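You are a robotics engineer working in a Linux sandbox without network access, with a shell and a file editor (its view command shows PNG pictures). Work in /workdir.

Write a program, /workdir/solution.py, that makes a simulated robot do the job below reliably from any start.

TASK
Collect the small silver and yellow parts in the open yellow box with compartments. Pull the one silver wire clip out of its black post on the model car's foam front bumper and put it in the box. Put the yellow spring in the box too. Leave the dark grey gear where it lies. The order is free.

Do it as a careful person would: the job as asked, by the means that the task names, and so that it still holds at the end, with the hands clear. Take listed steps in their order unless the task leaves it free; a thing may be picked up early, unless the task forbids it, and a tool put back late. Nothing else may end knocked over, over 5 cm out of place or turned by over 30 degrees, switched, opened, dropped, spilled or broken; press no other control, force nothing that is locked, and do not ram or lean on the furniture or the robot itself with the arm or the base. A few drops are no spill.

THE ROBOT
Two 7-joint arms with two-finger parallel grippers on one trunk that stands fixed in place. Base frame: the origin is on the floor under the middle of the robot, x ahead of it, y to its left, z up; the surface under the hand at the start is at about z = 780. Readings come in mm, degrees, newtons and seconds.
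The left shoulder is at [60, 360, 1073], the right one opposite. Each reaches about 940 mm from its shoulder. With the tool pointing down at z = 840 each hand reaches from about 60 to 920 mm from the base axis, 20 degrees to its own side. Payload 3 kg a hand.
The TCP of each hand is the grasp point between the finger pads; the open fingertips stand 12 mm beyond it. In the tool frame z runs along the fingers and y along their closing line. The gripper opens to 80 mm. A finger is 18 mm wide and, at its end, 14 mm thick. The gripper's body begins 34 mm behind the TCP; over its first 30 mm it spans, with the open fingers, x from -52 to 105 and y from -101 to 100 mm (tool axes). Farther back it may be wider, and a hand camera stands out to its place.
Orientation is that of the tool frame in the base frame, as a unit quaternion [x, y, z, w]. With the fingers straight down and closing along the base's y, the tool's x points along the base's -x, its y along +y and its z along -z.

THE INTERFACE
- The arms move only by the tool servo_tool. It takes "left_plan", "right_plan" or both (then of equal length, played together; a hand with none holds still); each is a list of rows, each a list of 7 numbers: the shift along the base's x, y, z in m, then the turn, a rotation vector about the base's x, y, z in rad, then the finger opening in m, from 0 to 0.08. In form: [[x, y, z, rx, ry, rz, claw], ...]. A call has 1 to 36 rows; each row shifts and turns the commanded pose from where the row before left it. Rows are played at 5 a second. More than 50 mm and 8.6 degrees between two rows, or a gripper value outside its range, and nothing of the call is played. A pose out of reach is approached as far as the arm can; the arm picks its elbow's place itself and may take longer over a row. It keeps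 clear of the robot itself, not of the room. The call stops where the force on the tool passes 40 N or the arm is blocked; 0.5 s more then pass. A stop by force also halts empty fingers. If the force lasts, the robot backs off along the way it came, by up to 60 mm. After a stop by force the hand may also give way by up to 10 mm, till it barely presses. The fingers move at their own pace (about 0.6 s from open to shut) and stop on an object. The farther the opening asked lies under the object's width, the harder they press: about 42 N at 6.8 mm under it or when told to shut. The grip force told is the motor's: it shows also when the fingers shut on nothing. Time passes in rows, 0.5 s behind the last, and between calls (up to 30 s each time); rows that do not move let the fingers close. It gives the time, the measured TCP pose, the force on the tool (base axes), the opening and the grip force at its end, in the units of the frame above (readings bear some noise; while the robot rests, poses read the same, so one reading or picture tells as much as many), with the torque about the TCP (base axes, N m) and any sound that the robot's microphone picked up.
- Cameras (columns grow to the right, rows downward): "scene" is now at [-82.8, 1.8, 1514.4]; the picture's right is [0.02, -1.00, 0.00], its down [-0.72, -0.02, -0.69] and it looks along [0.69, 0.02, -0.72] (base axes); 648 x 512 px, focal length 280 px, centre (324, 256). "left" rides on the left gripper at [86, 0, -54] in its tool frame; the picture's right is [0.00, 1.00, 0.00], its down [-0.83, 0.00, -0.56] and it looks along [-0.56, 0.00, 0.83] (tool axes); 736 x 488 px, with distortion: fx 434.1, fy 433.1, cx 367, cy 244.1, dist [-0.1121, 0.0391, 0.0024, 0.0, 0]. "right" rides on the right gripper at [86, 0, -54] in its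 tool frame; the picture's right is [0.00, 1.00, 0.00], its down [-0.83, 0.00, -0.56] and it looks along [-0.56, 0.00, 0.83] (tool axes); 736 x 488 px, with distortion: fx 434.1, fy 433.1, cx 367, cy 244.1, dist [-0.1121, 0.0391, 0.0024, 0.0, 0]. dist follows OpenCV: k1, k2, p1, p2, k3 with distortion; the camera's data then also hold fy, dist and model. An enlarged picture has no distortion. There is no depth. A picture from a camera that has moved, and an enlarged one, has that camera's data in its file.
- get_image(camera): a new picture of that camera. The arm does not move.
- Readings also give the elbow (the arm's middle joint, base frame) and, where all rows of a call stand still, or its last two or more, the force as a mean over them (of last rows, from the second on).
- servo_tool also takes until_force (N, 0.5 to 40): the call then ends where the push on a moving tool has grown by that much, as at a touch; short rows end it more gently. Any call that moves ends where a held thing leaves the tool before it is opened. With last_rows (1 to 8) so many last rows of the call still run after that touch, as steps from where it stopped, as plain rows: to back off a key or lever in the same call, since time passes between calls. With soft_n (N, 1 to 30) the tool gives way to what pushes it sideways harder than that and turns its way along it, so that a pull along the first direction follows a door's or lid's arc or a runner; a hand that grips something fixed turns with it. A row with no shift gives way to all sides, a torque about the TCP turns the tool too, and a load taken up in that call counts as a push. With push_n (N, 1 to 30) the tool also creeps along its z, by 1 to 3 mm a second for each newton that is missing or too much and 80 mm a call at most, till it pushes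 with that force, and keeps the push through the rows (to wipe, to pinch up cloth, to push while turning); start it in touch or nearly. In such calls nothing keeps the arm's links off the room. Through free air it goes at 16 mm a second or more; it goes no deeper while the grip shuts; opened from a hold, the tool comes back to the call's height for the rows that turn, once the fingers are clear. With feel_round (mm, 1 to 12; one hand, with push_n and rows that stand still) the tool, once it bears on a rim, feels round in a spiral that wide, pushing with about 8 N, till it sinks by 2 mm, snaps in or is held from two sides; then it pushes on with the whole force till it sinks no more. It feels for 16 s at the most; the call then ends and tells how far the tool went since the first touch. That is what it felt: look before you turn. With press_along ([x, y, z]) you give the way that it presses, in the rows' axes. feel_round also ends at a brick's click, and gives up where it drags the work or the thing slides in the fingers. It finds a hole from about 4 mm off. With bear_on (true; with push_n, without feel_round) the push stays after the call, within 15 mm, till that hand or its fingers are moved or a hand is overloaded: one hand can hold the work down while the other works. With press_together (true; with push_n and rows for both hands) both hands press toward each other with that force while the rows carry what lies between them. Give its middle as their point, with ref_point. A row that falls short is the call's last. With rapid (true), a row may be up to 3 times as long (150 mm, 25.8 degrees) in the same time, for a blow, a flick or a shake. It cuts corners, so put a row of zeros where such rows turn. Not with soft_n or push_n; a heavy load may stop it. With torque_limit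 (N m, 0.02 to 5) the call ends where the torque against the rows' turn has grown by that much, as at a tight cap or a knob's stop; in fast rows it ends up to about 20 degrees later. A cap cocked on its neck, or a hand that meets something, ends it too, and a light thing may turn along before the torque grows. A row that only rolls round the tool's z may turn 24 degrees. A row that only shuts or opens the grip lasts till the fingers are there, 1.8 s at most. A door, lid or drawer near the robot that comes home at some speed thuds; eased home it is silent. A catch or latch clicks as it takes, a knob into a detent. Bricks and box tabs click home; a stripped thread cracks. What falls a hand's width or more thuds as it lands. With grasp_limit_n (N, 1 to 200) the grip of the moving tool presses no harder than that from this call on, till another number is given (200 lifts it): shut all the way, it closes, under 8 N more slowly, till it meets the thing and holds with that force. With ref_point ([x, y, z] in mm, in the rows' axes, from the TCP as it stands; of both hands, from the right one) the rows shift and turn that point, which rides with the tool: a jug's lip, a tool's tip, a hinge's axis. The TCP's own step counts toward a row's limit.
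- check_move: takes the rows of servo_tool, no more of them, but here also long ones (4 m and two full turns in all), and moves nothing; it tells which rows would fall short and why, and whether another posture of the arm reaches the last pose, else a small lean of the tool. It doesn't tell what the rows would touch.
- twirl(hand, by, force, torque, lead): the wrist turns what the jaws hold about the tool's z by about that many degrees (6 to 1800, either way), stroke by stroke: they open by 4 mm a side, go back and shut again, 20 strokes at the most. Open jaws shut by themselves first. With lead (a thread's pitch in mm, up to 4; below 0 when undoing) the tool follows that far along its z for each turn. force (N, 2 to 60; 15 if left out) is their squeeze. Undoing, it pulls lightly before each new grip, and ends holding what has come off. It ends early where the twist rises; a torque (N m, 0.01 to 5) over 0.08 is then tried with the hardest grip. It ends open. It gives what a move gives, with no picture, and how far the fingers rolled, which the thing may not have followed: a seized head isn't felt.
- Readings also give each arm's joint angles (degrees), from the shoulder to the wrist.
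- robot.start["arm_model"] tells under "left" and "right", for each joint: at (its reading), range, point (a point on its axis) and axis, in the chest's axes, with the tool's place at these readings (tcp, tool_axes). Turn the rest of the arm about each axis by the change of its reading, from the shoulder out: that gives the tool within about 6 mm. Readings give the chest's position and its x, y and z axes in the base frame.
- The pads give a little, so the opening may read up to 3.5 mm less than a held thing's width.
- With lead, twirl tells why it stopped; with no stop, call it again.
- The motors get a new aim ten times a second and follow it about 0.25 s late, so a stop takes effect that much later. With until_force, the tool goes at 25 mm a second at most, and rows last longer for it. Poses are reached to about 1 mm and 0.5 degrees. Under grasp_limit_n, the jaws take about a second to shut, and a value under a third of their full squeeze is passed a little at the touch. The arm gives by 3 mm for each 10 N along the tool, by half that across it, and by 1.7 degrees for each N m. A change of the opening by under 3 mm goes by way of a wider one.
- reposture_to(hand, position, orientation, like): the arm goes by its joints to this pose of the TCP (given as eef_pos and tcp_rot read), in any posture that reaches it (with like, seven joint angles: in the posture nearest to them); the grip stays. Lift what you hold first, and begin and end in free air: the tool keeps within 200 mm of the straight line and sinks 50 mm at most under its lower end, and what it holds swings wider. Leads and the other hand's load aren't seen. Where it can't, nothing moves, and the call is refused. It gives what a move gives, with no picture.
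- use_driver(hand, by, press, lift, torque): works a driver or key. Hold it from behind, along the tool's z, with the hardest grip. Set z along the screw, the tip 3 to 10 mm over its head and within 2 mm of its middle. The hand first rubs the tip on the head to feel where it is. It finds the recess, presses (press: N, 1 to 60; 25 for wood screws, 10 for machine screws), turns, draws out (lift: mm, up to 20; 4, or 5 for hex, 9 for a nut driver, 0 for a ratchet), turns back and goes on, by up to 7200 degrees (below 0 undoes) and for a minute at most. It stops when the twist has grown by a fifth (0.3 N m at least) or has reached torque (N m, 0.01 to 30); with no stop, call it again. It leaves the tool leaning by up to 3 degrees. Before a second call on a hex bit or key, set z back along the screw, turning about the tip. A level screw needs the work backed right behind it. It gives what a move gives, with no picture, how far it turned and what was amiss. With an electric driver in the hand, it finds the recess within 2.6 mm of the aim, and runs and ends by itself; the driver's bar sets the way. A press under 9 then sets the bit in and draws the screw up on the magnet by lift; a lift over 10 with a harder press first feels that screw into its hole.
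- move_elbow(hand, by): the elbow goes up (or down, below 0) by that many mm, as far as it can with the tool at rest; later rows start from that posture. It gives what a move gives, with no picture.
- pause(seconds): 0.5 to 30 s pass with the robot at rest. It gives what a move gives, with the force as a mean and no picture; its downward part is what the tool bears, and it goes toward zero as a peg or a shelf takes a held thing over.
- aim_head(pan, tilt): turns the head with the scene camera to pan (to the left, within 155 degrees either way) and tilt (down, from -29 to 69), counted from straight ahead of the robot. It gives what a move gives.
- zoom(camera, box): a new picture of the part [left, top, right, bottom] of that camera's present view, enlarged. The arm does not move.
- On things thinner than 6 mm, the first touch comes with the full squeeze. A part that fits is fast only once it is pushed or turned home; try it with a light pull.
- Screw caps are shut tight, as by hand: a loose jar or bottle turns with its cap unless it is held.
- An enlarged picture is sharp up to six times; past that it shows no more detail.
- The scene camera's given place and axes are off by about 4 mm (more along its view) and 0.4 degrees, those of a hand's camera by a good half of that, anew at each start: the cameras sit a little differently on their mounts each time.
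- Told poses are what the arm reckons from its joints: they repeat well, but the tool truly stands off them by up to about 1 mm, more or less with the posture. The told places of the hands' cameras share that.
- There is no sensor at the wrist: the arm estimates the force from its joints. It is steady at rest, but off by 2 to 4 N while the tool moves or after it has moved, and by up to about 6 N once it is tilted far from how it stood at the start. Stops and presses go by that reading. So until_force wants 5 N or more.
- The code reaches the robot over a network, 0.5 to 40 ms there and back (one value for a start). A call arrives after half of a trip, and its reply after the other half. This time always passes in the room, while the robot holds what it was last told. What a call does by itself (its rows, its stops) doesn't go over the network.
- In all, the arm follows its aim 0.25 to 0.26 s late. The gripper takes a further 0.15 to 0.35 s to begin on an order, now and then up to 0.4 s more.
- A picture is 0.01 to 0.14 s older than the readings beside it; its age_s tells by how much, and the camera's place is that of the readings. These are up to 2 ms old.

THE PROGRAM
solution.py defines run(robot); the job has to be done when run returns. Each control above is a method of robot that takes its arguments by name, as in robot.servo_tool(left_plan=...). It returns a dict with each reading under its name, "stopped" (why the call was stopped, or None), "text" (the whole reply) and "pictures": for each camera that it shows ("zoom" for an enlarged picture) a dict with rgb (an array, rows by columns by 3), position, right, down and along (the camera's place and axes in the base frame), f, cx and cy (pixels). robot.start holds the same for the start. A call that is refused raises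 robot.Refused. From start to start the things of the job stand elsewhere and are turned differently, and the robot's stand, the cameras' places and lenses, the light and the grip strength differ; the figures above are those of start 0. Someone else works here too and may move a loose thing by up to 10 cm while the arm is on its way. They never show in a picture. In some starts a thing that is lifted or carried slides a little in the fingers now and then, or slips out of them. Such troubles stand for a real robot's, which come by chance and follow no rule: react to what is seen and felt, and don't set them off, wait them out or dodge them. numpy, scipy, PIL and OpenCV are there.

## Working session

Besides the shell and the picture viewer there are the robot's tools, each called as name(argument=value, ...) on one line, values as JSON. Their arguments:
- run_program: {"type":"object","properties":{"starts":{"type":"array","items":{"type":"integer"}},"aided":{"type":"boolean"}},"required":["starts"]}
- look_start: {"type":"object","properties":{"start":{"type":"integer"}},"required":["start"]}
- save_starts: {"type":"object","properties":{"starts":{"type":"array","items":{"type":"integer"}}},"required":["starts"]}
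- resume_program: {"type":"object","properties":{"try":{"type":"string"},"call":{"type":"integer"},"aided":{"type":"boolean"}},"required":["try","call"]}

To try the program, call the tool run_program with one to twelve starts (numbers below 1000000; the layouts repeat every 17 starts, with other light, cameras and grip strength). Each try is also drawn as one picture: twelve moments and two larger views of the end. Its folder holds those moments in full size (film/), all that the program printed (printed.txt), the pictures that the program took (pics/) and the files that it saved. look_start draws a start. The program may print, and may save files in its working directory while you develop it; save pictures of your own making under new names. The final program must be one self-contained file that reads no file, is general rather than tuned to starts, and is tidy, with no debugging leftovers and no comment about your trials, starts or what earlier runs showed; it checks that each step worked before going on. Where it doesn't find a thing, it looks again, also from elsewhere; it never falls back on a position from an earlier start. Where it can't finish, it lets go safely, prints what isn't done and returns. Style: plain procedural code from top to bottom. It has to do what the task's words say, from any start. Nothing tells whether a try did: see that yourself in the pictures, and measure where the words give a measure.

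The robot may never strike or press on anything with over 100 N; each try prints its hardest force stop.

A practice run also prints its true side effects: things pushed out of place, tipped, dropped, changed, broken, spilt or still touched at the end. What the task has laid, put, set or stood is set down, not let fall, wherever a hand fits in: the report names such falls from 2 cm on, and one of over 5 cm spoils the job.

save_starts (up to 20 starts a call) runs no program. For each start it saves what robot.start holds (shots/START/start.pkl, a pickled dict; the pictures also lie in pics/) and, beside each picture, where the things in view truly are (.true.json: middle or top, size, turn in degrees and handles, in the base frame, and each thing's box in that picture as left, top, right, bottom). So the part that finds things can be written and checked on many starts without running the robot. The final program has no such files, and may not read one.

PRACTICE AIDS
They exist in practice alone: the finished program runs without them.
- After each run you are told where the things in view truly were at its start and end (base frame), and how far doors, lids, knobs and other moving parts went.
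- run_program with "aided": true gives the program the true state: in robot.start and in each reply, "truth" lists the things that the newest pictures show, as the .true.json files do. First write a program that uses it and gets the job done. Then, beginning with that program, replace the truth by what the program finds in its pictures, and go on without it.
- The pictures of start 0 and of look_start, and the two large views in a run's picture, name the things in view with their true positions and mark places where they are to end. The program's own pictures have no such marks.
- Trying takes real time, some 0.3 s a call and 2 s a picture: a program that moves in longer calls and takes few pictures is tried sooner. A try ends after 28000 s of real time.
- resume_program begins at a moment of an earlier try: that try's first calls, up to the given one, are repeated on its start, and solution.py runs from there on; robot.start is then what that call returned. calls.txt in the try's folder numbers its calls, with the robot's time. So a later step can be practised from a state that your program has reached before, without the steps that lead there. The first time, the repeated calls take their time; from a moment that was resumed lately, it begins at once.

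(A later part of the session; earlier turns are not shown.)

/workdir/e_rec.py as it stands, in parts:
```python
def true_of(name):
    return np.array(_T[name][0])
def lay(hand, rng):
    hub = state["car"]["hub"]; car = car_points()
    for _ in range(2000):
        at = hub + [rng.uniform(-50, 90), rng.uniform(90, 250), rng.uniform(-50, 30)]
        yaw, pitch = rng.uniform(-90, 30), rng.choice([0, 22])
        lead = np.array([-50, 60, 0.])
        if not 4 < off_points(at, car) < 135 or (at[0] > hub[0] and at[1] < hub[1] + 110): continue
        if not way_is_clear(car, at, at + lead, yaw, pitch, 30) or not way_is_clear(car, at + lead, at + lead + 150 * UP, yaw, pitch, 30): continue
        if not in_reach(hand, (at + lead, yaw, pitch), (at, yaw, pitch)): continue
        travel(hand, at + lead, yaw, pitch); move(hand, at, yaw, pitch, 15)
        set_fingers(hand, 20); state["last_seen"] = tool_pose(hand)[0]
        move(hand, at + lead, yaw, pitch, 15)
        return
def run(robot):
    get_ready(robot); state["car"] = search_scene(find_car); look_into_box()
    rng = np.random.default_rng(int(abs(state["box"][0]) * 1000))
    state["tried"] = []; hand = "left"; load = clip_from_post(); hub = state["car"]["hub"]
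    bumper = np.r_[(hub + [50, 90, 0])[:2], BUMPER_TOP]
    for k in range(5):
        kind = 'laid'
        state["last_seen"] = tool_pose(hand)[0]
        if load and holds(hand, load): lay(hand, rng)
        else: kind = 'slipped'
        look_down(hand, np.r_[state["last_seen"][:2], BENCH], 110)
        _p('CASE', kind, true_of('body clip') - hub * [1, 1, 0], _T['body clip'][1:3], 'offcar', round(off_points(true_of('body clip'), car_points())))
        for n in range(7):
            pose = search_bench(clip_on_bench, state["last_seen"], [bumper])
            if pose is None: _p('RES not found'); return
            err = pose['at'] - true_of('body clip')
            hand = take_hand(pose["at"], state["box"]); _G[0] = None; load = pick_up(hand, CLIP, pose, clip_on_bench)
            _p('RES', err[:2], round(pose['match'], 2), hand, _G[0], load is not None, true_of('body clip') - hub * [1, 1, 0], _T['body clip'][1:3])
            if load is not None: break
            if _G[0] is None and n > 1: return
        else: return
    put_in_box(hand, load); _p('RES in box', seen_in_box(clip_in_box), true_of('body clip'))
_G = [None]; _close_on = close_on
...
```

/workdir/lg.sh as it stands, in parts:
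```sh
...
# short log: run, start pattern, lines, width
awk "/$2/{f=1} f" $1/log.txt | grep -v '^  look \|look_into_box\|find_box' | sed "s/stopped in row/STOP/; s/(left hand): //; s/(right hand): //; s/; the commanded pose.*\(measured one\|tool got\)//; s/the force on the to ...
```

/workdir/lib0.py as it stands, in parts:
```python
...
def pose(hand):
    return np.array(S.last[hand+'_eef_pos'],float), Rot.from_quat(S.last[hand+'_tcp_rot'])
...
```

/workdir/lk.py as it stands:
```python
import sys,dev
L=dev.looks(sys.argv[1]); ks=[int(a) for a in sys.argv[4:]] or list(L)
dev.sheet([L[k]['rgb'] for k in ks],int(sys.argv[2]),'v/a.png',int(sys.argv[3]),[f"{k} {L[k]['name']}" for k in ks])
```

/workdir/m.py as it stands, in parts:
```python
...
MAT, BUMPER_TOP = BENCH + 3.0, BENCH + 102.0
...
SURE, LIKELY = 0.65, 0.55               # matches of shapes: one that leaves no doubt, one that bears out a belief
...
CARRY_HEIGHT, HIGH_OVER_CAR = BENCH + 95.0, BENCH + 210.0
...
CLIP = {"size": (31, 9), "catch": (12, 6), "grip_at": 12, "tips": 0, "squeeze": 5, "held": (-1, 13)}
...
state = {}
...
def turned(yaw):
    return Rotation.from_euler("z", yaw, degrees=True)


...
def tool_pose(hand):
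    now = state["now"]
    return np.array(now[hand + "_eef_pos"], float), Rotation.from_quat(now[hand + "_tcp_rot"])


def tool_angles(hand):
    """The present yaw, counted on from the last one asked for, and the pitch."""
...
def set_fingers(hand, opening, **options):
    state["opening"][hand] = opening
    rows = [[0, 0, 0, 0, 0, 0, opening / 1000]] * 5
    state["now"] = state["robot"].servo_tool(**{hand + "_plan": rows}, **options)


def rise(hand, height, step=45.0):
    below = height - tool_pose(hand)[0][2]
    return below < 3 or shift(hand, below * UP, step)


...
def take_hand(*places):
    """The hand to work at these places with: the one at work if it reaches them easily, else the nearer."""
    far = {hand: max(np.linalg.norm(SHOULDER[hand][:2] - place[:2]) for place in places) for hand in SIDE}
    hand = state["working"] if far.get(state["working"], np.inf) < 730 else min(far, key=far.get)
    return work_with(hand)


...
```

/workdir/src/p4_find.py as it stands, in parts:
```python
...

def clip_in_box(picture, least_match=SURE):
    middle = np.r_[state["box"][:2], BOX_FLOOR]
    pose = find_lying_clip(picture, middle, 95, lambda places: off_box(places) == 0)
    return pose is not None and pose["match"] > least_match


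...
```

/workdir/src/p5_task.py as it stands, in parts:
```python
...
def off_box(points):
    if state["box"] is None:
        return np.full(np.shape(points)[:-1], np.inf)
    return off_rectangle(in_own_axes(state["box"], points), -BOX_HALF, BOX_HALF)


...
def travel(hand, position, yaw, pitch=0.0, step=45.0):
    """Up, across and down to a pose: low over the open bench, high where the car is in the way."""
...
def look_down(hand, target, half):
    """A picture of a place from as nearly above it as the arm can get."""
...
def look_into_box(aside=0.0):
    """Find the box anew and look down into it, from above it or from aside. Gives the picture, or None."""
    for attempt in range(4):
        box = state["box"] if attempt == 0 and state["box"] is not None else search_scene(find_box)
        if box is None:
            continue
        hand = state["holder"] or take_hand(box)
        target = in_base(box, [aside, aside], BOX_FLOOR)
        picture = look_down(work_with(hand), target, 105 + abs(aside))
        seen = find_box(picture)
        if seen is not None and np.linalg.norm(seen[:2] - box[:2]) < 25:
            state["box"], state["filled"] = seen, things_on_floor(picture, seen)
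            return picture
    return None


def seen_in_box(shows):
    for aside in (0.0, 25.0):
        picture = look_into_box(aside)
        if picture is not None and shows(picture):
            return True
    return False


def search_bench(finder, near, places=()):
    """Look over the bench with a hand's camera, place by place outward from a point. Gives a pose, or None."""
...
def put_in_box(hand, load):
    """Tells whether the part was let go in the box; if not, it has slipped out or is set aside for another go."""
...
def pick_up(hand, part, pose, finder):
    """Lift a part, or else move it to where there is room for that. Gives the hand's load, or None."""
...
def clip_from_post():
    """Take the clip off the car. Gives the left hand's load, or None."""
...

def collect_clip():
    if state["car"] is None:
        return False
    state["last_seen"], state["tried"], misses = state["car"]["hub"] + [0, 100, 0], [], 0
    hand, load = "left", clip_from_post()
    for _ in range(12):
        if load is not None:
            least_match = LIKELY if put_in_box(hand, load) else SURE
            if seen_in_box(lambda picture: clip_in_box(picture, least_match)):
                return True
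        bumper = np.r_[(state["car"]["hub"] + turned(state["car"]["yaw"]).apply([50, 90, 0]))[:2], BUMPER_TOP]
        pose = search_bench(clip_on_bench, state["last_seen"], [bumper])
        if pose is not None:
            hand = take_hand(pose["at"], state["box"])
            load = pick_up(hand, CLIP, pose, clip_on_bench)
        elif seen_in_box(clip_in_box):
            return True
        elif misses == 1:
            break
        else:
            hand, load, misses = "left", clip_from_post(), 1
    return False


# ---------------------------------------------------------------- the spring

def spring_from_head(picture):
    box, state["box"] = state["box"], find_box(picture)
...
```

run_program(starts=[24,30,31,32], aided=true)

```text
start 24: the program ran to its end; ended at 448 s after 346 calls; force stops 0; side effects: none; picture: runs/037_start24/film.png
truly, at the start (base frame, mm): front left body pad middle [790.0, 137.0, 922.0], turned to -0.0 degrees (shut -12.0, open 12.0); parts tray middle [471.0, 72.0, 795.0], turned -14.0 degrees; shock spring middle [520.0, -160.0, 802.0], turned -90.0 degrees; rear left wheel nut middle [700.0, -276.0, 880.0], turned -90.0 degrees; rear left wheel hub middle [711.0, -276.0, 880.0], turned to 0.0 degrees (shut 0.0, open 360.0); rear left wheel middle [722.0, -276.0, 880.0], turned -90.0 degrees; rear left tyre warmer middle [721.0, -276.0, 879.0], turned -90.0 degrees; left battery strap middle [803.0, -165.0, 881.0], turned to -0.0 degrees (shut 0.0, open 100.0); black battery plug middle [788.0, -104.0, 888.0], turned -90.0 degrees; battery pack middle [803.0, -170.0, 867.0], turned -90.0 degrees; black battery lead middle [836.0, -81.0, 923.0]; motor fan rotor middle [779.0, -50.0, 876.0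], turned to 0.0 degrees (shut 0.0, open 360.0); pinion gear middle [460.0, -260.0, 787.0], turned -90.0 degrees; leaf crumb middle [715.0, -246.0, 784.0], turned -112.0 degrees; dry grass stalk middle [647.0, -348.0, 784.0], turned -112.0 degrees; leaf crumb middle [721.0, -287.0, 784.0], turned -112.0 degrees
truly, at the end (base frame, mm): front left body pad middle [790.0, 137.0, 922.0], turned to -0.2 degrees (shut -12.0, open 12.0); body clip middle [495.0, 61.0, 788.0], turned -9.0 degrees; parts tray middle [461.0, 103.0, 795.0], turned -15.0 degrees; shock spring middle [520.0, -160.0, 802.0], turned -90.0 degrees; socket screw middle [483.0, 86.0, 786.0], turned 146.0 degrees; socket screw middle [516.0, 81.0, 786.0], turned 0.0 degrees; socket screw middle [525.0, 138.0, 786.0], turned -11.0 degrees; socket screw middle [470.0, 157.0, 786.0], turned 167.0 degrees; front left wheel nut middle [700.0, 54.0, 880.0], turned -90.0 degrees; front left wheel hub middle [712.0, 54.0, 880.0], turned to -0.0 degrees (shut 0.0, open 360.0); front left wheel middle [722.0, 54.0, 880.0], turned -90.0 degrees; front left tyre warmer middle [722.0, 54.0, 879.0], turned -90.0 degrees; front left steering knuckle middle [732.0, 54.0, 882.0], turned to 0.0 degrees (shut -18.0, open 18.0); motor fan rotor middle [779.0, -50.0, 876.0], turned to 0.0 degrees (shut 0.0, open 360.0); black battery plug middle [788.0, -104.0, 888.0], turned -90.0 degrees; black battery lead middle [836.0, -81.0, 923.0]
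truly, parts that move: front left body pad turns from -12 (shut) to 12 (open) degrees: -0 at the start, -0.2 to -0 on the way, -0.2 at the end; rear left wheel hub turns from 0 (shut) to 360 (open) degrees: 0 at the start, 0 to 0 on the way, 0 at the end; left battery strap turns from 0 (shut) to 100 (open) degrees: -0 at the start, -0 to -0 on the way, -0 at the end; motor fan rotor turns from 0 (shut) to 360 (open) degrees: 0 at the start, 0 to 0 on the way, 0 at the end; front left wheel hub turns from 0 (shut) to 360 (open) degrees: -0 at the start, -0 to -0 on the way, -0 at the end; front left steering knuckle turns from -18 (shut) to 18 (open) degrees: 0 at the start, 0 to 0 on the way, 0 at the end; front right body pad turns from -12 (shut) to 12 (open) degrees: -0 at the start, -0 to -0 on the way, -0 at the end; front right steering knuckle turns from -18 (shut) to 18 (open) degrees: -0 at the start, -0 to -0 on the way, -0 at the end

start 30: the program ran to its end; ended at 198 s after 148 calls; force stops 0; side effects: none; picture: runs/037_start30/film.png
truly, at the start (base frame, mm): front left body pad middle [840.0, 137.0, 922.0], turned to -0.0 degrees (shut -12.0, open 12.0); body clip middle [836.0, 137.0, 912.0], turned -90.0 degrees; parts tray middle [488.0, 160.0, 795.0], turned 118.0 degrees; shock spring middle [570.0, -160.0, 802.0], turned -90.0 degrees; socket screw middle [468.0, 213.0, 786.0], turned 134.0 degrees; socket screw middle [486.0, 186.0, 786.0], turned -81.0 degrees; socket screw middle [421.0, 180.0, 786.0], turned 123.0 degrees; rear left wheel nut middle [750.0, -276.0, 880.0], turned -90.0 degrees; rear left wheel hub middle [761.0, -276.0, 880.0], turned to 0.0 degrees (shut 0.0, open 360.0); rear left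 body pad middle [800.0, -334.0, 955.0], turned to -0.0 degrees (shut -12.0, open 12.0); socket screw middle [444.0, 129.0, 786.0], turned -60.0 degrees; socket screw middle [527.0, 149.0, 786.0], turned -176.0 degrees; rear left wheel middle [772.0, -276.0, 880.0], turned -90.0 degrees; rear left tyre warmer middle [771.0, -276.0, 879.0], turned -90.0 degrees; front left wheel nut middle [750.0, 54.0, 880.0], turned -90.0 degrees; black battery plug middle [838.0, -104.0, 888.0], turned -90.0 degrees
truly, at the end (base frame, mm): front left body pad middle [840.0, 136.0, 922.0], turned to 7.7 degrees (shut -12.0, open 12.0); body clip middle [447.0, 116.0, 799.0], turned -69.0 degrees; parts tray middle [488.0, 160.0, 795.0], turned 118.0 degrees; shock spring middle [570.0, -160.0, 802.0], turned -90.0 degrees; dusting brush middle [780.0, 340.0, 791.0], turned -4.0 degrees; leaf crumb middle [784.0, 193.0, 784.0], turned -112.0 degrees; leaf crumb middle [721.0, 150.0, 784.0], turned -112.0 degrees; plastic shaving middle [826.0, 171.0, 784.0], turned -140.0 degrees; front left wheel middle [772.0, 54.0, 880.0], turned -90.0 degrees; front left tyre warmer middle [772.0, 54.0, 879.0], turned -90.0 degrees; sponge middle [760.0, 460.0, 796.0]; socket screw middle [527.0, 149.0, 786.0], turned -176.0 degrees; socket screw middle [486.0, 186.0, 786.0], turned -81.0 degrees; charger start button middle [986.0, 471.0, 832.0], slid to -0.0 (shut 0.0, open 2.0); battery pack middle [870.0, 539.0, 791.0], turned -90.0 degrees; socket screw middle [468.0, 213.0, 786.0], turned 134.0 degrees
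truly, parts that move: front left body pad turns from -12 (shut) to 12 (open) degrees: -0 at the start, -0 to 7.7 on the way, 7.7 at the end; rear left wheel hub turns from 0 (shut) to 360 (open) degrees: 0 at the start, 0 to 0 on the way, 0 at the end; rear left body pad turns from -12 (shut) to 12 (open) degrees: -0 at the start, -0 to -0 on the way, -0 at the end; front left wheel hub turns from 0 (shut) to 360 (open) degrees: -0 at the start, -0 to -0 on the way, -0 at the end; motor fan rotor turns from 0 (shut) to 360 (open) degrees: 0 at the start, 0 to 0 on the way, 0 at the end; front left steering knuckle turns from -18 (shut) to 18 (open) degrees: 0 at the start, 0 to 0 on the way, 0 at the end; middle body pad turns from -4 (shut) to 44 (open) degrees: -0 at the start, -0 to -0 on the way, -0 at the end; car power button slides from 0 (shut) to 2 (open) mm: -0 at the start, -0 to -0 on the way, -0 at the end

start 31: the program ran to its end; ended at 498 s after 377 calls; force stops 0; side effects: none; picture: runs/037_start31/film.png
truly, at the start (base frame, mm): front left body pad middle [790.0, 187.0, 922.0], turned to -0.0 degrees (shut -12.0, open 12.0); body clip middle [786.0, 187.0, 912.0], turned -90.0 degrees; parts tray middle [499.0, 105.0, 795.0], turned -84.0 degrees; shock spring middle [520.0, -110.0, 802.0], turned -90.0 degrees; rear left wheel nut middle [700.0, -226.0, 880.0], turned -90.0 degrees; rear left body pad middle [750.0, -284.0, 955.0], turned to -0.0 degrees (shut -12.0, open 12.0); rear left wheel hub middle [712.0, -226.0, 880.0], turned to 0.0 degrees (shut 0.0, open 360.0); rear left wheel middle [722.0, -226.0, 880.0], turned -90.0 degrees; rear left tyre warmer middle [721.0, -226.0, 879.0], turned -90.0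 degrees; black battery plug middle [788.0, -54.0, 888.0], turned -90.0 degrees; left battery strap middle [803.0, -115.0, 881.0], turned to -0.0 degrees (shut 0.0, open 100.0); battery pack middle [803.0, -120.0, 867.0], turned -90.0 degrees; black battery lead middle [836.0, -31.0, 923.0]; motor fan rotor middle [779.0, 0.0, 876.0], turned to 0.0 degrees (shut 0.0, open 360.0); front left wheel nut middle [700.0, 104.0, 880.0], turned -90.0 degrees; front left wheel hub middle [712.0, 104.0, 880.0], turned to -0.0 degrees (shut 0.0, open 360.0)
truly, at the end (base frame, mm): front left body pad middle [790.0, 187.0, 922.0], turned to -1.0 degrees (shut -12.0, open 12.0); body clip middle [465.0, 42.0, 788.0], turned -82.0 degrees; parts tray middle [482.0, 87.0, 795.0], turned -83.0 degrees; shock spring middle [520.0, -110.0, 802.0], turned -90.0 degrees; socket screw middle [539.0, 42.0, 786.0], turned -78.0 degrees; socket screw middle [535.0, 100.0, 786.0], turned 100.0 degrees; socket screw middle [475.0, 61.0, 786.0], turned 79.0 degrees; socket screw middle [482.0, 29.0, 786.0], turned -68.0 degrees; front left wheel nut middle [700.0, 104.0, 880.0], turned -90.0 degrees; socket screw middle [508.0, 151.0, 786.0], turned 29.0 degrees; front left wheel hub middle [712.0, 104.0, 880.0], turned to -0.0 degrees (shut 0.0, open 360.0); front left wheel middle [722.0, 104.0, 880.0], turned -90.0 degrees; front left tyre warmer middle [722.0, 104.0, 879.0], turned -90.0 degrees; front left steering knuckle middle [732.0, 104.0, 882.0], turned to 0.0 degrees (shut -18.0, open 18.0); motor fan rotor middle [779.0, 0.0, 876.0], turned to 0.0 degrees (shut 0.0, open 360.0); black battery lead middle [836.0, -31.0, 923.0]
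truly, parts that move: front left body pad turns from -12 (shut) to 12 (open) degrees: -0 at the start, -1.8 to -0 on the way, -1 at the end; rear left body pad turns from -12 (shut) to 12 (open) degrees: -0 at the start, -0 to -0 on the way, -0 at the end; rear left wheel hub turns from 0 (shut) to 360 (open) degrees: 0 at the start, 0 to 0 on the way, 0 at the end; left battery strap turns from 0 (shut) to 100 (open) degrees: -0 at the start, -0 to -0 on the way, -0 at the end; motor fan rotor turns from 0 (shut) to 360 (open) degrees: 0 at the start, 0 to 0 on the way, 0 at the end; front left wheel hub turns from 0 (shut) to 360 (open) degrees: -0 at the start, -0 to -0 on the way, -0 at the end; front left steering knuckle turns from -18 (shut) to 18 (open) degrees: 0 at the start, 0 to 0 on the way, 0 at the end; car power button slides from 0 (shut) to 2 (open) mm: -0 at the start, -0 to -0 on the way, -0 at the end

start 32: the program ran to its end; ended at 484 s after 381 calls; force stops 1, the hardest at 40 N; side effects: parts tray was pushed out of place; clip is still touched; picture: runs/037_start32/film.png
truly, at the start (base frame, mm): front left body pad middle [790.0, 137.0, 922.0], turned to -0.0 degrees (shut -12.0, open 12.0); body clip middle [786.0, 137.0, 912.0], turned -90.0 degrees; parts tray middle [389.0, 187.0, 795.0], turned -39.0 degrees; shock spring middle [520.0, -160.0, 802.0], turned -90.0 degrees; rear left wheel nut middle [700.0, -276.0, 880.0], turned -90.0 degrees; rear left wheel hub middle [711.0, -276.0, 880.0], turned to 0.0 degrees (shut 0.0, open 360.0); rear left wheel middle [722.0, -276.0, 880.0], turned -90.0 degrees; rear left tyre warmer middle [721.0, -276.0, 879.0], turned -90.0 degrees; black battery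 plug middle [788.0, -104.0, 888.0], turned -90.0 degrees; left battery strap middle [803.0, -165.0, 881.0], turned to -0.0 degrees (shut 0.0, open 100.0); battery pack middle [803.0, -170.0, 867.0], turned -90.0 degrees; motor fan rotor middle [779.0, -50.0, 876.0], turned to 0.0 degrees (shut 0.0, open 360.0); black battery lead middle [836.0, -81.0, 923.0]; pinion gear middle [460.0, -260.0, 787.0], turned -90.0 degrees; dusting brush middle [730.0, 340.0, 791.0], turned -4.0 degrees; leaf crumb middle [715.0, -246.0, 784.0], turned -112.0 degrees
truly, at the end (base frame, mm): front left body pad middle [790.0, 137.0, 922.0], turned to -0.7 degrees (shut -12.0, open 12.0); body clip middle [405.0, 438.0, 991.0], turned 94.0 degrees; parts tray middle [480.0, 117.0, 795.0], turned -38.0 degrees; shock spring middle [520.0, -160.0, 802.0], turned -90.0 degrees; sponge middle [710.0, 460.0, 796.0]; dusting brush middle [730.0, 340.0, 791.0], turned -4.0 degrees; hex driver middle [697.0, -584.0, 792.0], turned 4.0 degrees; hex driver middle [700.0, -552.0, 792.0], turned 1.0 degrees; hex driver middle [703.0, -520.0, 792.0], turned -2.0 degrees; microfibre cloth middle [461.0, 779.0, 783.0], its own corners [[284.0, 937.0, 783.0], [305.0, 614.0, 784.0], [628.0, 628.0, 783.0], [607.0, 950.0, 785.0]], 100% lying open; wheel wrench middle [660.0, -660.0, 793.0], turned -6.0 degrees; pinion gear middle [460.0, -260.0, 787.0], turned -90.0 degrees; leaf crumb middle [671.0, 150.0, 784.0], turned -112.0 degrees
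truly, parts that move: front left body pad turns from -12 (shut) to 12 (open) degrees: -0 at the start, -0.7 to -0 on the way, -0.7 at the end; rear left wheel hub turns from 0 (shut) to 360 (open) degrees: 0 at the start, 0 to 0 on the way, 0 at the end; left battery strap turns from 0 (shut) to 100 (open) degrees: -0 at the start, -0 to -0 on the way, -0 at the end; motor fan rotor turns from 0 (shut) to 360 (open) degrees: 0 at the start, 0 to 0 on the way, 0 at the end; front left wheel hub turns from 0 (shut) to 360 (open) degrees: -0 at the start, -0 to -0 on the way, -0 at the end; front left steering knuckle turns from -18 (shut) to 18 (open) degrees: 0 at the start, 0 to 0 on the way, 0 at the end; middle body pad turns from -4 (shut) to 44 (open) degrees: -0 at the start, -0 to -0 on the way, -0 at the end; car power button slides from 0 (shut) to 2 (open) mm: -0 at the start, -0 to -0 on the way, -0 at the end
```

```bash
cd /workdir && for s in 24 30 31 32; do echo == $s; grep 'CASE\|RES\|left the tool' runs/037_start$s/log.txt | sed "s/np.int64//g; s/'//g; s/  */ /g" | cut -c1-170; done
```

```text
== 24
CASE laid [48.3 69.7] yaw to box 6 81 offbox 6
RES [-1.5 -1.4] 0.76 left None False offbox 28 nudges 1 [473.8 86.9 345.1]
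RES [-1.5 -2.6] 0.79 left ((75, 0), 46, , gap, 1.5, dz, (0.9)) False offbox 118 nudges 1 [473.8 86.9 345.1]
RES [-0.7 -0.5] 0.91 left ((180, 0), 23, , gap, 0.0, dz, (3.5)) True offbox 118 nudges 1 [473.8 86.9 345.1]
CASE laid [-84.2 26. ] yaw to box 95 112 offbox 4
RES [-1.6 -0.4] 0.87 left None False offbox 24 nudges 1 [457.1 90.4 344.7]
RES [-1.2 -0.4] 0.93 left ((255, 0), 46, , gap, 0.4, dz, (0.5)) False offbox 88 nudges 1 [457.1 90.4 344.7]
RES [-0.2 -0.7] 0.96 left ((180, 0), 23, , gap, 0.7, dz, (0.6)) True offbox 87 nudges 1 [457.1 90.4 344.7]
CASE laid [38. 69.3] yaw to box 172 112 offbox 6
RES [-1.1 -1.5] 0.73 left None False offbox 27 nudges 1 [460.6 102.5 344.5]
RES [ 0.1 -1.5] 0.96 left ((120, 0), 45, , gap, 0.0, dz, (0.5)) False offbox 50 nudges 1 [460.6 102.5 344.5]
RES [-0.8 -0.6] 0.88 left ((0, 0), 23, , gap, 0.4, dz, (0.3)) True offbox 50 nudges 1 [460.6 102.5 344.5]
RES in box True True [495. 61. 788.]
== 30
#34 t48.4 l n16 [425.7, 146.7, 875.6] F [-1.4, -0.2, 0.0] w 0.0 26.3 q7 -34.7 stopped in row 14 (left hand): the held thing left the tool; the commanded pose is now the m
CASE laid [-18.9 57. ] yaw to box 83 174 offbox 0
RES not found
== 31
CASE laid [-87.5 47.3] yaw to box 65 79 offbox 8
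RES [ 0.9 -0.3] 0.7 left None False offbox 27 nudges 1 [498.5 110.9 276.8]
#91 t127.6 l n5 [534.8, 216.3, 792.2] F [-0.5, 0.4, 0.9] w 0.7 17.4 q7 -39.4 stopped in row 5 (left hand): the held thing left the tool; the commanded pose is now the mea
#92 t128.3 l n1 [534.8, 216.3, 791.9] F [-1.1, 0.2, 1.0] w 4.6 0.1 q7 -39.3 stopped in row 1 (left hand): the held thing left the tool; the commanded pose is now the meas
RES [ 0.1 -0.3] 0.93 left ((300, 0), 45, , gap, 0.7, dz, (0.2)) False offbox 113 nudges 1 [498.5 110.9 276.8]
RES [-0.1 0.8] 0.92 left ((0, 0), 23, , gap, 0.2, dz, (0.2)) True offbox 113 nudges 1 [498.5 110.9 276.8]
CASE laid [ 83. -41.] yaw to box 101 112 offbox 3
RES [-0.1 2.6] 0.67 left None False offbox 24 nudges 1 [499.8 90.4 277.2]
#198 t263.5 l n1 [472.4, -16.4, 795.9] F [1.2, -1.0, 0.6] w 9.5 0.1 q7 6.5 stopped in row 1 (left hand): the held thing left the tool; the commanded pose is now the measu
RES [0.7 1.4] 0.96 left ((270, 0), 45, , gap, 14.5, dz, (1.6)) False offbox 28 nudges 1 [499.8 90.4 277.2]
RES [0.5 0.6] 0.96 left ((285, 0), 46, , gap, 0.9, dz, (-0.1)) False offbox 117 nudges 1 [499.8 90.4 277.2]
RES [1.3 0.8] 0.95 left ((0, 0), 23, , gap, 0.3, dz, (-0.3)) True offbox 116 nudges 1 [499.8 90.4 277.2]
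CASE laid [ 0.1 -65.5] yaw to box 9 112 offbox 2
RES [-0.3 1.3] 0.65 left None False offbox 24 nudges 1 [482.7 88.3 277.4]
RES [0.9 0.5] 0.95 left ((75, 0), 46, , gap, 0.0, dz, (0.3)) False offbox 55 nudges 1 [482.7 88.3 277.4]
RES [1. 1.1] 0.96 left ((0, 0), 23, , gap, 1.2, dz, (0.7)) True offbox 55 nudges 1 [482.7 88.3 277.4]
RES in box True True [465. 42. 788.]
== 32
CASE laid [90.1 56. ] yaw to box 81 81 offbox 10
RES [-0.2 -0.4] 0.93 left ((330, 0), 37, , gap, 0.3, dz, (0.3)) False offbox 75 nudges 0 [415.5 166.3 322. ]
RES [-0.7 0.3] 0.92 left ((0, 0), 23, , gap, 0.8, dz, (0.5)) True offbox 74 nudges 0 [415.5 166.3 322. ]
CASE laid [ 83.2 -46.9] yaw to box 91 112 offbox 3
RES [-0.5 -0.5] 0.89 left None False offbox 23 nudges 1 [429.7 155.2 322.3]
#175 t222.4 l n1 [482.9, 55.2, 796.5] F [1.6, -2.4, 0.6] w 21.3 0.0 q7 -37.6 stopped in row 1 (left hand): the held thing left the tool; the commanded pose is now the mea
RES [-0.5 0.3] 0.96 left ((270, 0), 45, , gap, 29.4, dz, (0.7)) False offbox 24 nudges 1 [429.7 155.2 322.3]
RES [-0.9 0.3] 0.96 left ((255, 0), 46, , gap, 40.0, dz, (0.3)) False offbox 23 nudges 1 [429.7 155.2 322.3]
RES [-0.5 -0.7] 0.93 left ((285, 0), 40, , gap, 0.5, dz, (0.6)) False offbox 76 nudges 1 [429.7 155.2 322.3]
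RES [-0.8 0.6] 0.92 left ((0, 0), 23, , gap, 0.3, dz, (0.3)) True offbox 76 nudges 1 [429.7 155.2 322.3]
#259 t326.6 l n17 [547.5, 76.8, 875.0] F [0.6, -0.8, -0.5] w 0.0 8.6 q7 -71.4 stopped in row 11 (left hand): the held thing left the tool; the commanded pose is now the m
CASE laid [24.5 30.5] yaw to box 5 78 offbox 0
RES not found
```

```bash
cd /workdir && f(){ grep -v "check left\|check right\|find_box\|look_into" $1/log.txt | sed "s/stopped in row/STOP/; s/(left hand): //; s/(right hand): //; s/; the commanded pose[^{]*//; s/the force on the tool changed by as much as was asked/touch/; s/'//g; s/  */ /g; s/\([0-9]\.[0-9]\)[0-9]\{4,\}/\1/g"; }; f runs/037_start32 | awk '/^#249 /{f=1} f' | head -30 | cut -c1-210; ls runs/037_start32/look2[5-9]* | tr '\n' ' '
```

```text
runs/037_start32/look257.pkl runs/037_start32/look264.pkl runs/037_start32/look272.pkl runs/037_start32/look276.pkl runs/037_start32/look280.pkl runs/037_start32/look284.pkl runs/037_start32/look288.pkl runs/037_start32/look292.pkl runs/037_start32/look296.pkl 
```

```bash
cd /workdir && cat > f.sh <<'E'
#!/bin/bash
grep -v "check left\|check right\|find_box\|look_into" $1/log.txt | sed "s/stopped in row/STOP/; s/(left hand): //; s/(right hand): //; s/; the commanded pose[^{]*//; s/the force on the tool changed by as much as was asked/touch/; s/'//g; s/  */ /g; s/\([0-9]\.[0-9]\)[0-9]\{4,\}/\1/g" | awk -v a=$2 '/^#/{n=substr($1,2)+0} n>=a' | head -${3:-30} | cut -c1-${4:-200}
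E
chmod +x f.sh; ./f.sh runs/037_start32 250 26 220; python3 lk.py runs/037_start32 3 480 257 264 272 276 280 284
```

```text
#250 t312.1 l n5 [554.9, 42.8, 859.4] F [1.2, -1.9, 0.6] w 22.7 0.1 q7 -28.0 
#251 t313.0 l n2 [554.5, 44.1, 842.4] F [1.5, -0.6, 0.0] w 22.7 0.1 q7 -29.1 
#252 t315.9 l n12 [554.0, 43.9, 795.1] F [0.6, -1.9, 1.1] w 22.7 0.0 q7 -31.7 
#253 t318.0 l n8 [554.3, 44.1, 792.3] F [0.5, -2.1, 0.7] w 22.4 0.0 q7 -31.5 STOP 7 touch
#254 t320.7 l n5 [554.3, 44.0, 792.3] F [1.0, -2.7, 0.4] w 0.3 9.9 q7 -31.0 {body clip: ([545.0, 49.0, 784.0], 64.0, 108, [775.0, 793.0])}
#255 t322.6 l n7 [554.4, 43.5, 874.8] F [0.0, -1.8, -1.5] w 0.3 10.0 q7 -26.8 {body clip: ([545.0, 49.0, 867.0], 64.0, 108, [858.0, 875.0])}
 look left 257
 match_clip -> [(0.19, ([544.2, 25.6]), (78.0), (-3.0)), (0.18, ([544.2, 78.4]), (78.0), (-3.0))] 0.2s
 clip_on_bench -> None 0.2s
RES [-0.8 0.6] 0.92 left ((0, 0), 23, , gap, 0.3, dz, (0.3)) True offbox 76 nudges 1 [429.7 155.2 322.3]
#259 t326.6 l n17 [547.5, 76.8, 875.0] F [0.6, -0.8, -0.5] w 0.0 8.6 q7 -71.4 STOP 11 the held thing left the tool{body clip: ([545.0, 88.0, 867.0], 18.0, 107, [857.0, 876.0])}
#260 t328.6 l n5 [547.7, 77.5, 874.9] F [0.4, -0.3, -0.2] w 20.0 0.1 q7 -71.5 {body clip: ([555.0, 91.0, 867.0], 18.0, 107, [857.0, 876.0])}
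#262 t331.6 l n12 [578.6, 84.6, 1008.5] F [2.5, -1.6, -0.5] w 20.0 0.1 q7 -21.6 {body clip: ([572.0, 100.0, 1007.0], 57.0, 79, [998.0, 1015.0])}
 look left 264
#265 t335.2 l n10 [347.2, 219.0, 875.3] F [2.3, -2.3, -0.5] w 20.0 0.0 q7 -45.4 {body clip: ([345.0, 234.0, 867.0], 56.0, 107, [858.0, 877.0])}
#266 t336.5 l n3 [346.4, 219.6, 807.6] F [1.1, -1.8, 0.7] w 20.0 0.1 q7 -43.2 {body clip: ([344.0, 235.0, 799.0], 56.0, 106, [790.0, 809.0])}
#267 t341.1 l n20 [409.9, 171.7, 807.6] F [1.1, -1.5, -0.4] w 20.0 0.1 q7 -45.1 {body clip: ([408.0, 187.0, 799.0], 56.0, 106, [790.0, 809.0]), parts tray: ([480.0, 117.0, 795.0], -38.0, 0, [780.0, 811.0])}
#268 t342.2 l n3 [346.8, 219.3, 808.9] F [1.2, -1.6, 0.1] w 20.0 0.0 q7 -43.0 {body clip: ([344.0, 234.0, 801.0], 56.0, 106, [791.0, 810.0])}
#269 t343.6 l n3 [347.0, 219.0, 873.8] F [1.0, -2.4, 0.3] w 20.0 0.1 q7 -43.5 {body clip: ([344.0, 234.0, 866.0], 56.0, 106, [857.0, 875.0])}
#270 t344.9 l n4 [347.2, 219.3, 990.4] F [1.8, -2.9, 0.0] w 20.0 0.0 q7 -42.3 {body clip: ([345.0, 235.0, 983.0], 56.0, 106, [973.0, 992.0])}
#271 t347.8 l n12 [379.9, 559.8, 1079.8] F [2.1, -2.5, -0.1] w 20.0 0.0 q7 -44.6 {body clip: ([368.0, 570.0, 1072.0], 93.0, 105, [1063.0, 1081.0])}
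 look scene 272
#274 t352.0 l n17 [525.2, 109.9, 995.0] F [2.2, -1.4, -0.6] w 20.0 0.0 q7 18.5 {body clip: ([518.0, 126.0, 994.0], 57.0, 77, [985.0, 1002.0])}
 look left 276
CASE laid [24.5 30.5] yaw to box 5 78 offbox 0
#278 t354.5 l n2 [578.9, 84.1, 991.8] F [2.2, -1.5, -1.3] w 20.0 0.0 q7 17.8 {body clip: ([572.0, 100.0, 990.0], 56.0, 77, [982.0, 999.0])}
```

View /workdir/v/a.png

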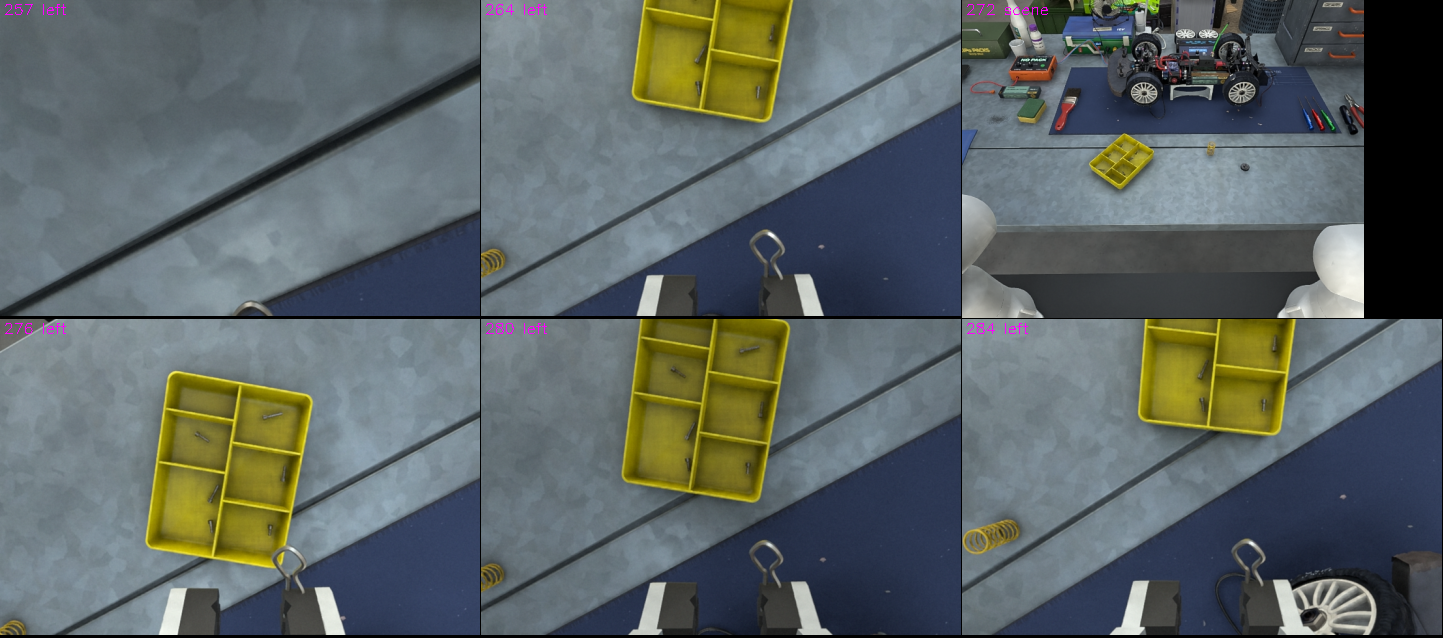

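```bash
cd /workdir && cat e_stick.py; cat st.py; grep -h "stopped in" runs/037_start32/log.txt | grep -v "as much as was asked\|left the tool" | cut -c1-250; ls runs | tr '\n' ' ' | cut -c1-2500
```

```text
def true_of(name): return np.array(_T[name][0])
MODES=[(0,12,0,'direct'),(0,15,0,'direct'),(0,12,0,'soft')]
def rows_to(h, ops, **o):
    state['opening'][h]=ops[-1]
    state['now']=state['robot'].servo_tool(**{h+'_plan':[[0,0,0,0,0,0,float(w)/1000] for w in ops]},**o)
def run(robot):
    get_ready(robot); state["car"] = search_scene(find_car); state['box']=search_scene(find_box)
    h='left'; clip_from_post(); hub=state['car']['hub']
    if not holds(h,CLIP): _p('RES slipped early'); return
    G=[np.array([x,y,780.]) for x in range(400,int(hub[0])-170,10) for y in range(-60,330,10)]
    home=max(G,key=lambda p:min(off_box(p)-30,np.linalg.norm(p[:2]-hub[:2]-[-180,-214])-40,hub[0]-102-p[0],110))
    travel(h,home+20*UP,0); set_fingers(h,20); rise(h,850)
    rng=np.random.default_rng(int(home[1]+hub[0]))
    for k in range(60):
        press,ga,target,style=MODES[k%len(MODES)]
        c=true_of('body clip'); yaw,tilt=_T['body clip'][1:3]; c[2]=780
        if c[0]>hub[0]-125 or off_box(c)<35: _p('RES out',c); return
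        if tilt<95: ga-=3
        axis=yaw+(90 if tilt<95 else -90); yaw=(axis+100)%180-100
        at=c+turned(axis).apply([ga,0,0])+12*UP+np.r_[rng.normal(0,.5,2),0]
        if gap(h)<20: set_fingers(h,23)
        move(h,at+30*UP,yaw); move(h,at+4*UP,yaw,0,8); move(h,at-4*UP,yaw,0,1,until_force=5)
        if press: shift(h,-press*UP,1)
        z=tool_pose(h)[0][2]; f=push(h)[2]
        if style=='ramp': rows_to(h,list(np.linspace(14,0,16))+[0]*4,grasp_limit_n=10)
        else: set_fingers(h,target,grasp_limit_n=5 if style=='soft' else 10)
        g=gap(h),state['now']['left_grasp_force']; st=state['now']['stopped']
        rise(h,840,20); up=true_of('body clip')[2]>815; up2=False; g2=None
        p=home+np.r_[rng.uniform(-15,15,2),0]; y2=rng.uniform(-60,40)
        if up:
            move(h,np.r_[p[:2],840],y2); up2=true_of('body clip')[2]>815; g2=gap(h); move(h,np.r_[p[:2],rng.choice([797,812])],y2,0,12); set_fingers(h,23); rise(h,830,20)
        else: set_fingers(h,23)
        stuck=true_of('body clip')[2]>812
        _p('RES',press,ga,target,style,'tilt',tilt,'z',round(z-at[2],1),f,g,g2,'up',up,up2,'STUCK'*int(stuck),(st or '')[28:60])
        if stuck:
            for n in range(3):
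                set_fingers(h,0,grasp_limit_n=200); gg=gap(h); set_fingers(h,23); p,r=tool_pose(h); c=true_of('body clip')
                _p('UNS',n,gg,r.inv().apply(c-p))
                if c[2]<800: break
            else: return
import sys,glob,re,collections
D=collections.defaultdict(list)
for f in glob.glob(sys.argv[1]+'*/log.txt'):
    for l in open(f):
        w=l.split()
        if w and w[0]=='RES':
            if len(w)<12: print(f,l.strip()); continue
            D[tuple(w[1:5])].append((w[6][:1], 'Y' if 'up True True' in l else 'y' if 'up True' in l else '-', 'S'*('STUCK' in l)+'F'*('force' in l)))
for k,v in sorted(D.items()):
    print(k, sum(a[1]=='Y' for a in v),'/',len(v), '| 81:', ''.join(a[1]+a[2] for a in v if a[0]!='1'), '| 112:', ''.join(a[1]+a[2] for a in v if a[0]=='1'))
#196 t249.5 l n5 [475.9, 51.7, 792.3] F [0.7, -1.6, 0.1] w 40.0 0.0 q7 -50.6 stopped in row 1 (left hand): the force on the tool passed its limit at 40 N (the readings are from after the stop); the commanded pose is now the measured one  
002_start0 003_start1 004_start1 005_start1 006_start0 007_start1 007_start4 007_start9 008_start0 008_start2 008_start3 009_start1 009_start10 009_start4 009_start5 009_start6 009_start7 009_start8 009_start9 010_start4 011_start0 012_start11 012_start12 012_start13 012_start14 013_start11 014_start14 015_start0 015_start1 015_start13 015_start15 015_start16 016_start0 017_start0 018_start0 018_start1 018_start15 019_start0 019_start2 019_start3 020_start17 020_start18 020_start19 020_start20 020_start21 020_start22 020_start23 020_start24 020_start25 020_start26 020_start27 020_start28 021_start2 022_start18 023_start0 023_start2 023_start3 023_start4 023_start5 023_start6 024_start18 025_start18 026_start18 027_start0 027_start3 027_start5 027_start9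 028_start3 029_start18 030_start3 031_start3 031_start5 031_start9 032_start3 032_start5 032_start9 033_start3 033_start5 033_start9 034_start18 034_start19 034_start26 034_start28 035_start19 035_start21 035_start24 035_start26 036_start29 036_start30 036_start31 036_start32 036_start33 036_start34 036_start35 036_start36 036_start37 036_start38 036_start39 036_start40 037_start24 037_start30 037_start31 037_start32 
```

```bash
cd /workdir && for r in 027 031 032 033; do echo $r; python3 st.py runs/$r | cut -c1-170; done; ./f.sh runs/037_start32 168 10 200; ./f.sh runs/037_start32 191 10 200
```

```text
027
runs/027_start0/log.txt RES slipped early
('0', '-8', '6', 'ramp') 10 / 16 | 81: YY-YYY--- | 112: YY--YYY
('0', '8', '3', 'ramp') 0 / 15 | 81: ----- | 112: ----------
('1.5', '-3', '6', 'ramp') 0 / 15 | 81: -F-F-F-F-F-F | 112: -F-F-F-F-F-F-F-F-F
('1.5', '-8', '6', 'direct') 3 / 15 | 81: --F---F-F-F-F-F | 112: -FYY-Y-F
('1.5', '-8', '6', 'ramp') 1 / 16 | 81: -FYS-F-F-F-F-F-F | 112: -F-F-F--F-F-F-F
('1.5', '8', '3', 'ramp') 0 / 15 | 81: -F-F-F-F-F | 112: -F-F-F-F--F-F-F-F-F
('3', '-8', '6', 'ramp') 0 / 15 | 81: -F-F-F-F-F-F-F-F | 112: -F--F-F-F-F-F
031
('-0.7', '-8', '6.5', 'slow') 2 / 10 | 81: - | 112: ------Y-YS
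('0', '-3', '6.5', 'slow') 0 / 10 | 81:  | 112: ----------F
('0', '-8', '6', 'ramp') 4 / 10 | 81: ----Y | 112: -Y-YY
('0', '-8', '6', 'steps') 4 / 10 | 81:  | 112: -Y-Y--YY--
('0', '-8', '6.5', 'direct') 3 / 9 | 81:  | 112: --Y----YSYS
('0', '-8', '6.5', 'slow') 2 / 10 | 81: -- | 112: -----Y-Y
032
('0', '12', '0', 'direct') 11 / 12 | 81: YYYYYy | 112: YYYYYY
('0', '12', '0', 'ramp') 11 / 12 | 81: YYY-Y | 112: YYYYYYY
('0', '8', '0', 'direct') 15 / 15 | 81: YYYYYYY | 112: YYYYYSYYY
('0', '8', '0', 'ramp') 14 / 14 | 81: YYYYY | 112: YYYSYYYYYYS
033
('0', '12', '0', 'direct') 16 / 16 | 81: YYYYYY | 112: YYYYYYSYYYYS
('0', '12', '0', 'soft') 11 / 11 | 81:  | 112: YYYYYYYYYYY
('0', '15', '0', 'direct') 10 / 11 | 81:  | 112: Y-FYYYYYYYYY
('0', '9', '0', 'direct') 9 / 10 | 81: YYSYYYYYYYy | 112: 
('0', '9', '0', 'soft') 6 / 6 | 81: YYYYYY | 112: 
#169 t211.0 l n5 [515.7, 32.4, 991.7] F [2.0, -1.2, -1.2] w 44.8 0.0 q7 -21.2 
#170 t212.8 l n6 [481.7, 55.5, 874.8] F [1.1, -1.5, -0.5] w 44.8 0.0 q7 -31.4 
#171 t213.7 l n2 [482.6, 55.1, 841.8] F [2.9, -1.1, -0.1] w 44.8 0.1 q7 -33.8 
#172 t216.6 l n12 [482.9, 55.5, 796.8] F [0.6, -3.8, 0.2] w 44.8 0.2 q7 -37.9 
#173 t218.4 l n9 [482.9, 55.2, 792.4] F [1.2, -2.7, 1.2] w 44.8 0.0 q7 -37.8 STOP 6 touch
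#174 t221.3 l n5 [482.8, 55.0, 792.7] F [1.7, -2.8, 2.2] w 29.4 4.9 q7 -37.8 {body clip: ([483.0, 55.0, 784.0], 143.0, 113, [775.0, 793.0])}
#175 t222.4 l n1 [482.9, 55.2, 796.5] F [1.6, -2.4, 0.6] w 21.3 0.0 q7 -37.6 STOP 1 the held thing left the tool{body clip: ([480.0, 52.0, 784.0], 143.0, 112, [775.0, 793.0])}
#176 t226.1 l n16 [562.5, 55.0, 796.6] F [1.2, -1.9, -0.8] w 0.8 0.1 q7 -39.1 {body clip: ([479.0, 49.0, 784.0], 142.0, 112, [775.0, 793.0])}
#177 t226.9 l n1 [562.6, 55.2, 794.2] F [1.6, -2.3, 0.3] w 0.8 0.0 q7 -39.3 
#178 t228.8 l n5 [562.7, 55.3, 794.2] F [1.6, -2.8, 0.1] w 19.7 0.1 q7 -38.8 
#191 t240.6 l n5 [510.6, 26.4, 991.0] F [2.6, -0.3, 1.2] w 45.9 0.1 q7 -20.5 
#192 t242.5 l n7 [475.8, 51.9, 875.6] F [0.9, -1.2, -0.6] w 45.9 0.2 q7 -41.6 
#193 t243.4 l n2 [477.3, 51.5, 841.5] F [1.2, -1.1, -1.0] w 45.9 0.1 q7 -45.6 
#194 t246.4 l n12 [475.4, 51.1, 796.0] F [-0.2, -0.7, 0.4] w 45.9 0.1 q7 -49.4 
#195 t248.4 l n9 [476.0, 51.7, 792.3] F [0.3, -2.1, 0.9] w 45.9 0.1 q7 -50.6 STOP 8 touch
#196 t249.5 l n5 [475.9, 51.7, 792.3] F [0.7, -1.6, 0.1] w 40.0 0.0 q7 -50.6 STOP 1 the force on the tool passed its limit at 40 N (the readings are from after the stop)
#197 t250.8 l n1 [476.2, 52.2, 796.1] F [1.2, -2.0, 0.0] w 25.1 0.1 q7 -49.8 {body clip: ([477.0, 47.0, 784.0], 144.0, 112, [775.0, 793.0])}
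#198 t254.5 l n16 [555.8, 52.2, 796.0] F [1.0, -1.6, 0.3] w 0.0 12.1 q7 -51.9 {body clip: ([476.0, 46.0, 784.0], 145.0, 112, [775.0, 793.0])}
#199 t255.2 l n1 [556.9, 52.0, 794.5] F [1.3, -1.6, 0.1] w 0.0 12.3 q7 -52.0 
#200 t257.2 l n5 [556.7, 51.8, 794.4] F [1.5, -0.7, -0.6] w 20.0 0.0 q7 -52.5 
```

```bash
cd /workdir && python3 - <<'E'
p='src/p5_task.py'
s=open(p).read()
old=s[s.index('def collect_clip'):s.index('# ---------------------------------------------------------------- the spring')]
new='''def collect_clip():
    if state["car"] is None:
        return False
    state["last_seen"], state["tried"], doubts = state["car"]["hub"] + [0, 100, 0], [], 0
    hand, load = "left", clip_from_post()
    for _ in range(12):
        if load is not None:
            least_match = LIKELY if put_in_box(hand, load) else SURE
            if seen_in_box(lambda picture: clip_in_box(picture, least_match)):
                return True
        bumper = np.r_[(state["car"]["hub"] + turned(state["car"]["yaw"]).apply([50, 90, 0]))[:2], BUMPER_TOP]
        pose = search_bench(clip_on_bench, state["last_seen"], [bumper])
        if pose is None or pose["match"] < LIKELY:
            doubts += 1
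            if seen_in_box(lambda picture: clip_in_box(picture, LIKELY)):
                return True
        if doubts > 3:
            break
        if pose is None or (pose["match"] < LIKELY and doubts == 2):
            hand, load = "left", clip_from_post()
        else:
            hand = take_hand(pose["at"], state["box"])
            load = pick_up(hand, CLIP, pose, clip_on_bench)
    return False


'''
s=s.replace(old,new)
open(p,'w').write(s)
p='src/p4_find.py'
s=open(p).read()
s=s.replace("def clip_in_box(picture, least_match=SURE):","def clip_in_box(picture, least_match):")
open(p,'w').write(s)
s=open('e_rec.py').read()
a=s.index('def lay'); b=s.index('def run')
s=s[:a]+'''def lay(hand, rng):
    hub = state["car"]["hub"]
    for _ in range(200):
        at = np.r_[hub[:2] + [rng.uniform(-106, -94), rng.uniform(90, 240)], 800]
        yaw = rng.choice([-90, -90, -70, -45, 0]) + rng.uniform(-15, 15)
        if off_box(at) > 70: break
    look_down(hand, at, 50); off = true_of('body clip') - tool_pose(hand)[0]
    off = turned(yaw).apply(turned(-tool_angles(hand)[0]).apply(off)) * [1, 1, 0]
    travel(hand, at - off, yaw); set_fingers(hand, 20); state["last_seen"] = at; rise(hand, CARRY_HEIGHT)
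'''+s[b:].replace('range(5)','range(4)').replace("seen_in_box(clip_in_box)","seen_in_box(lambda p: clip_in_box(p, SURE))").replace("if _G[0] is None and n > 1: return","pass")
open('e_edge.py','w').write(s)
E
./mk.sh e_edge.py
```

```text
(no output)
```

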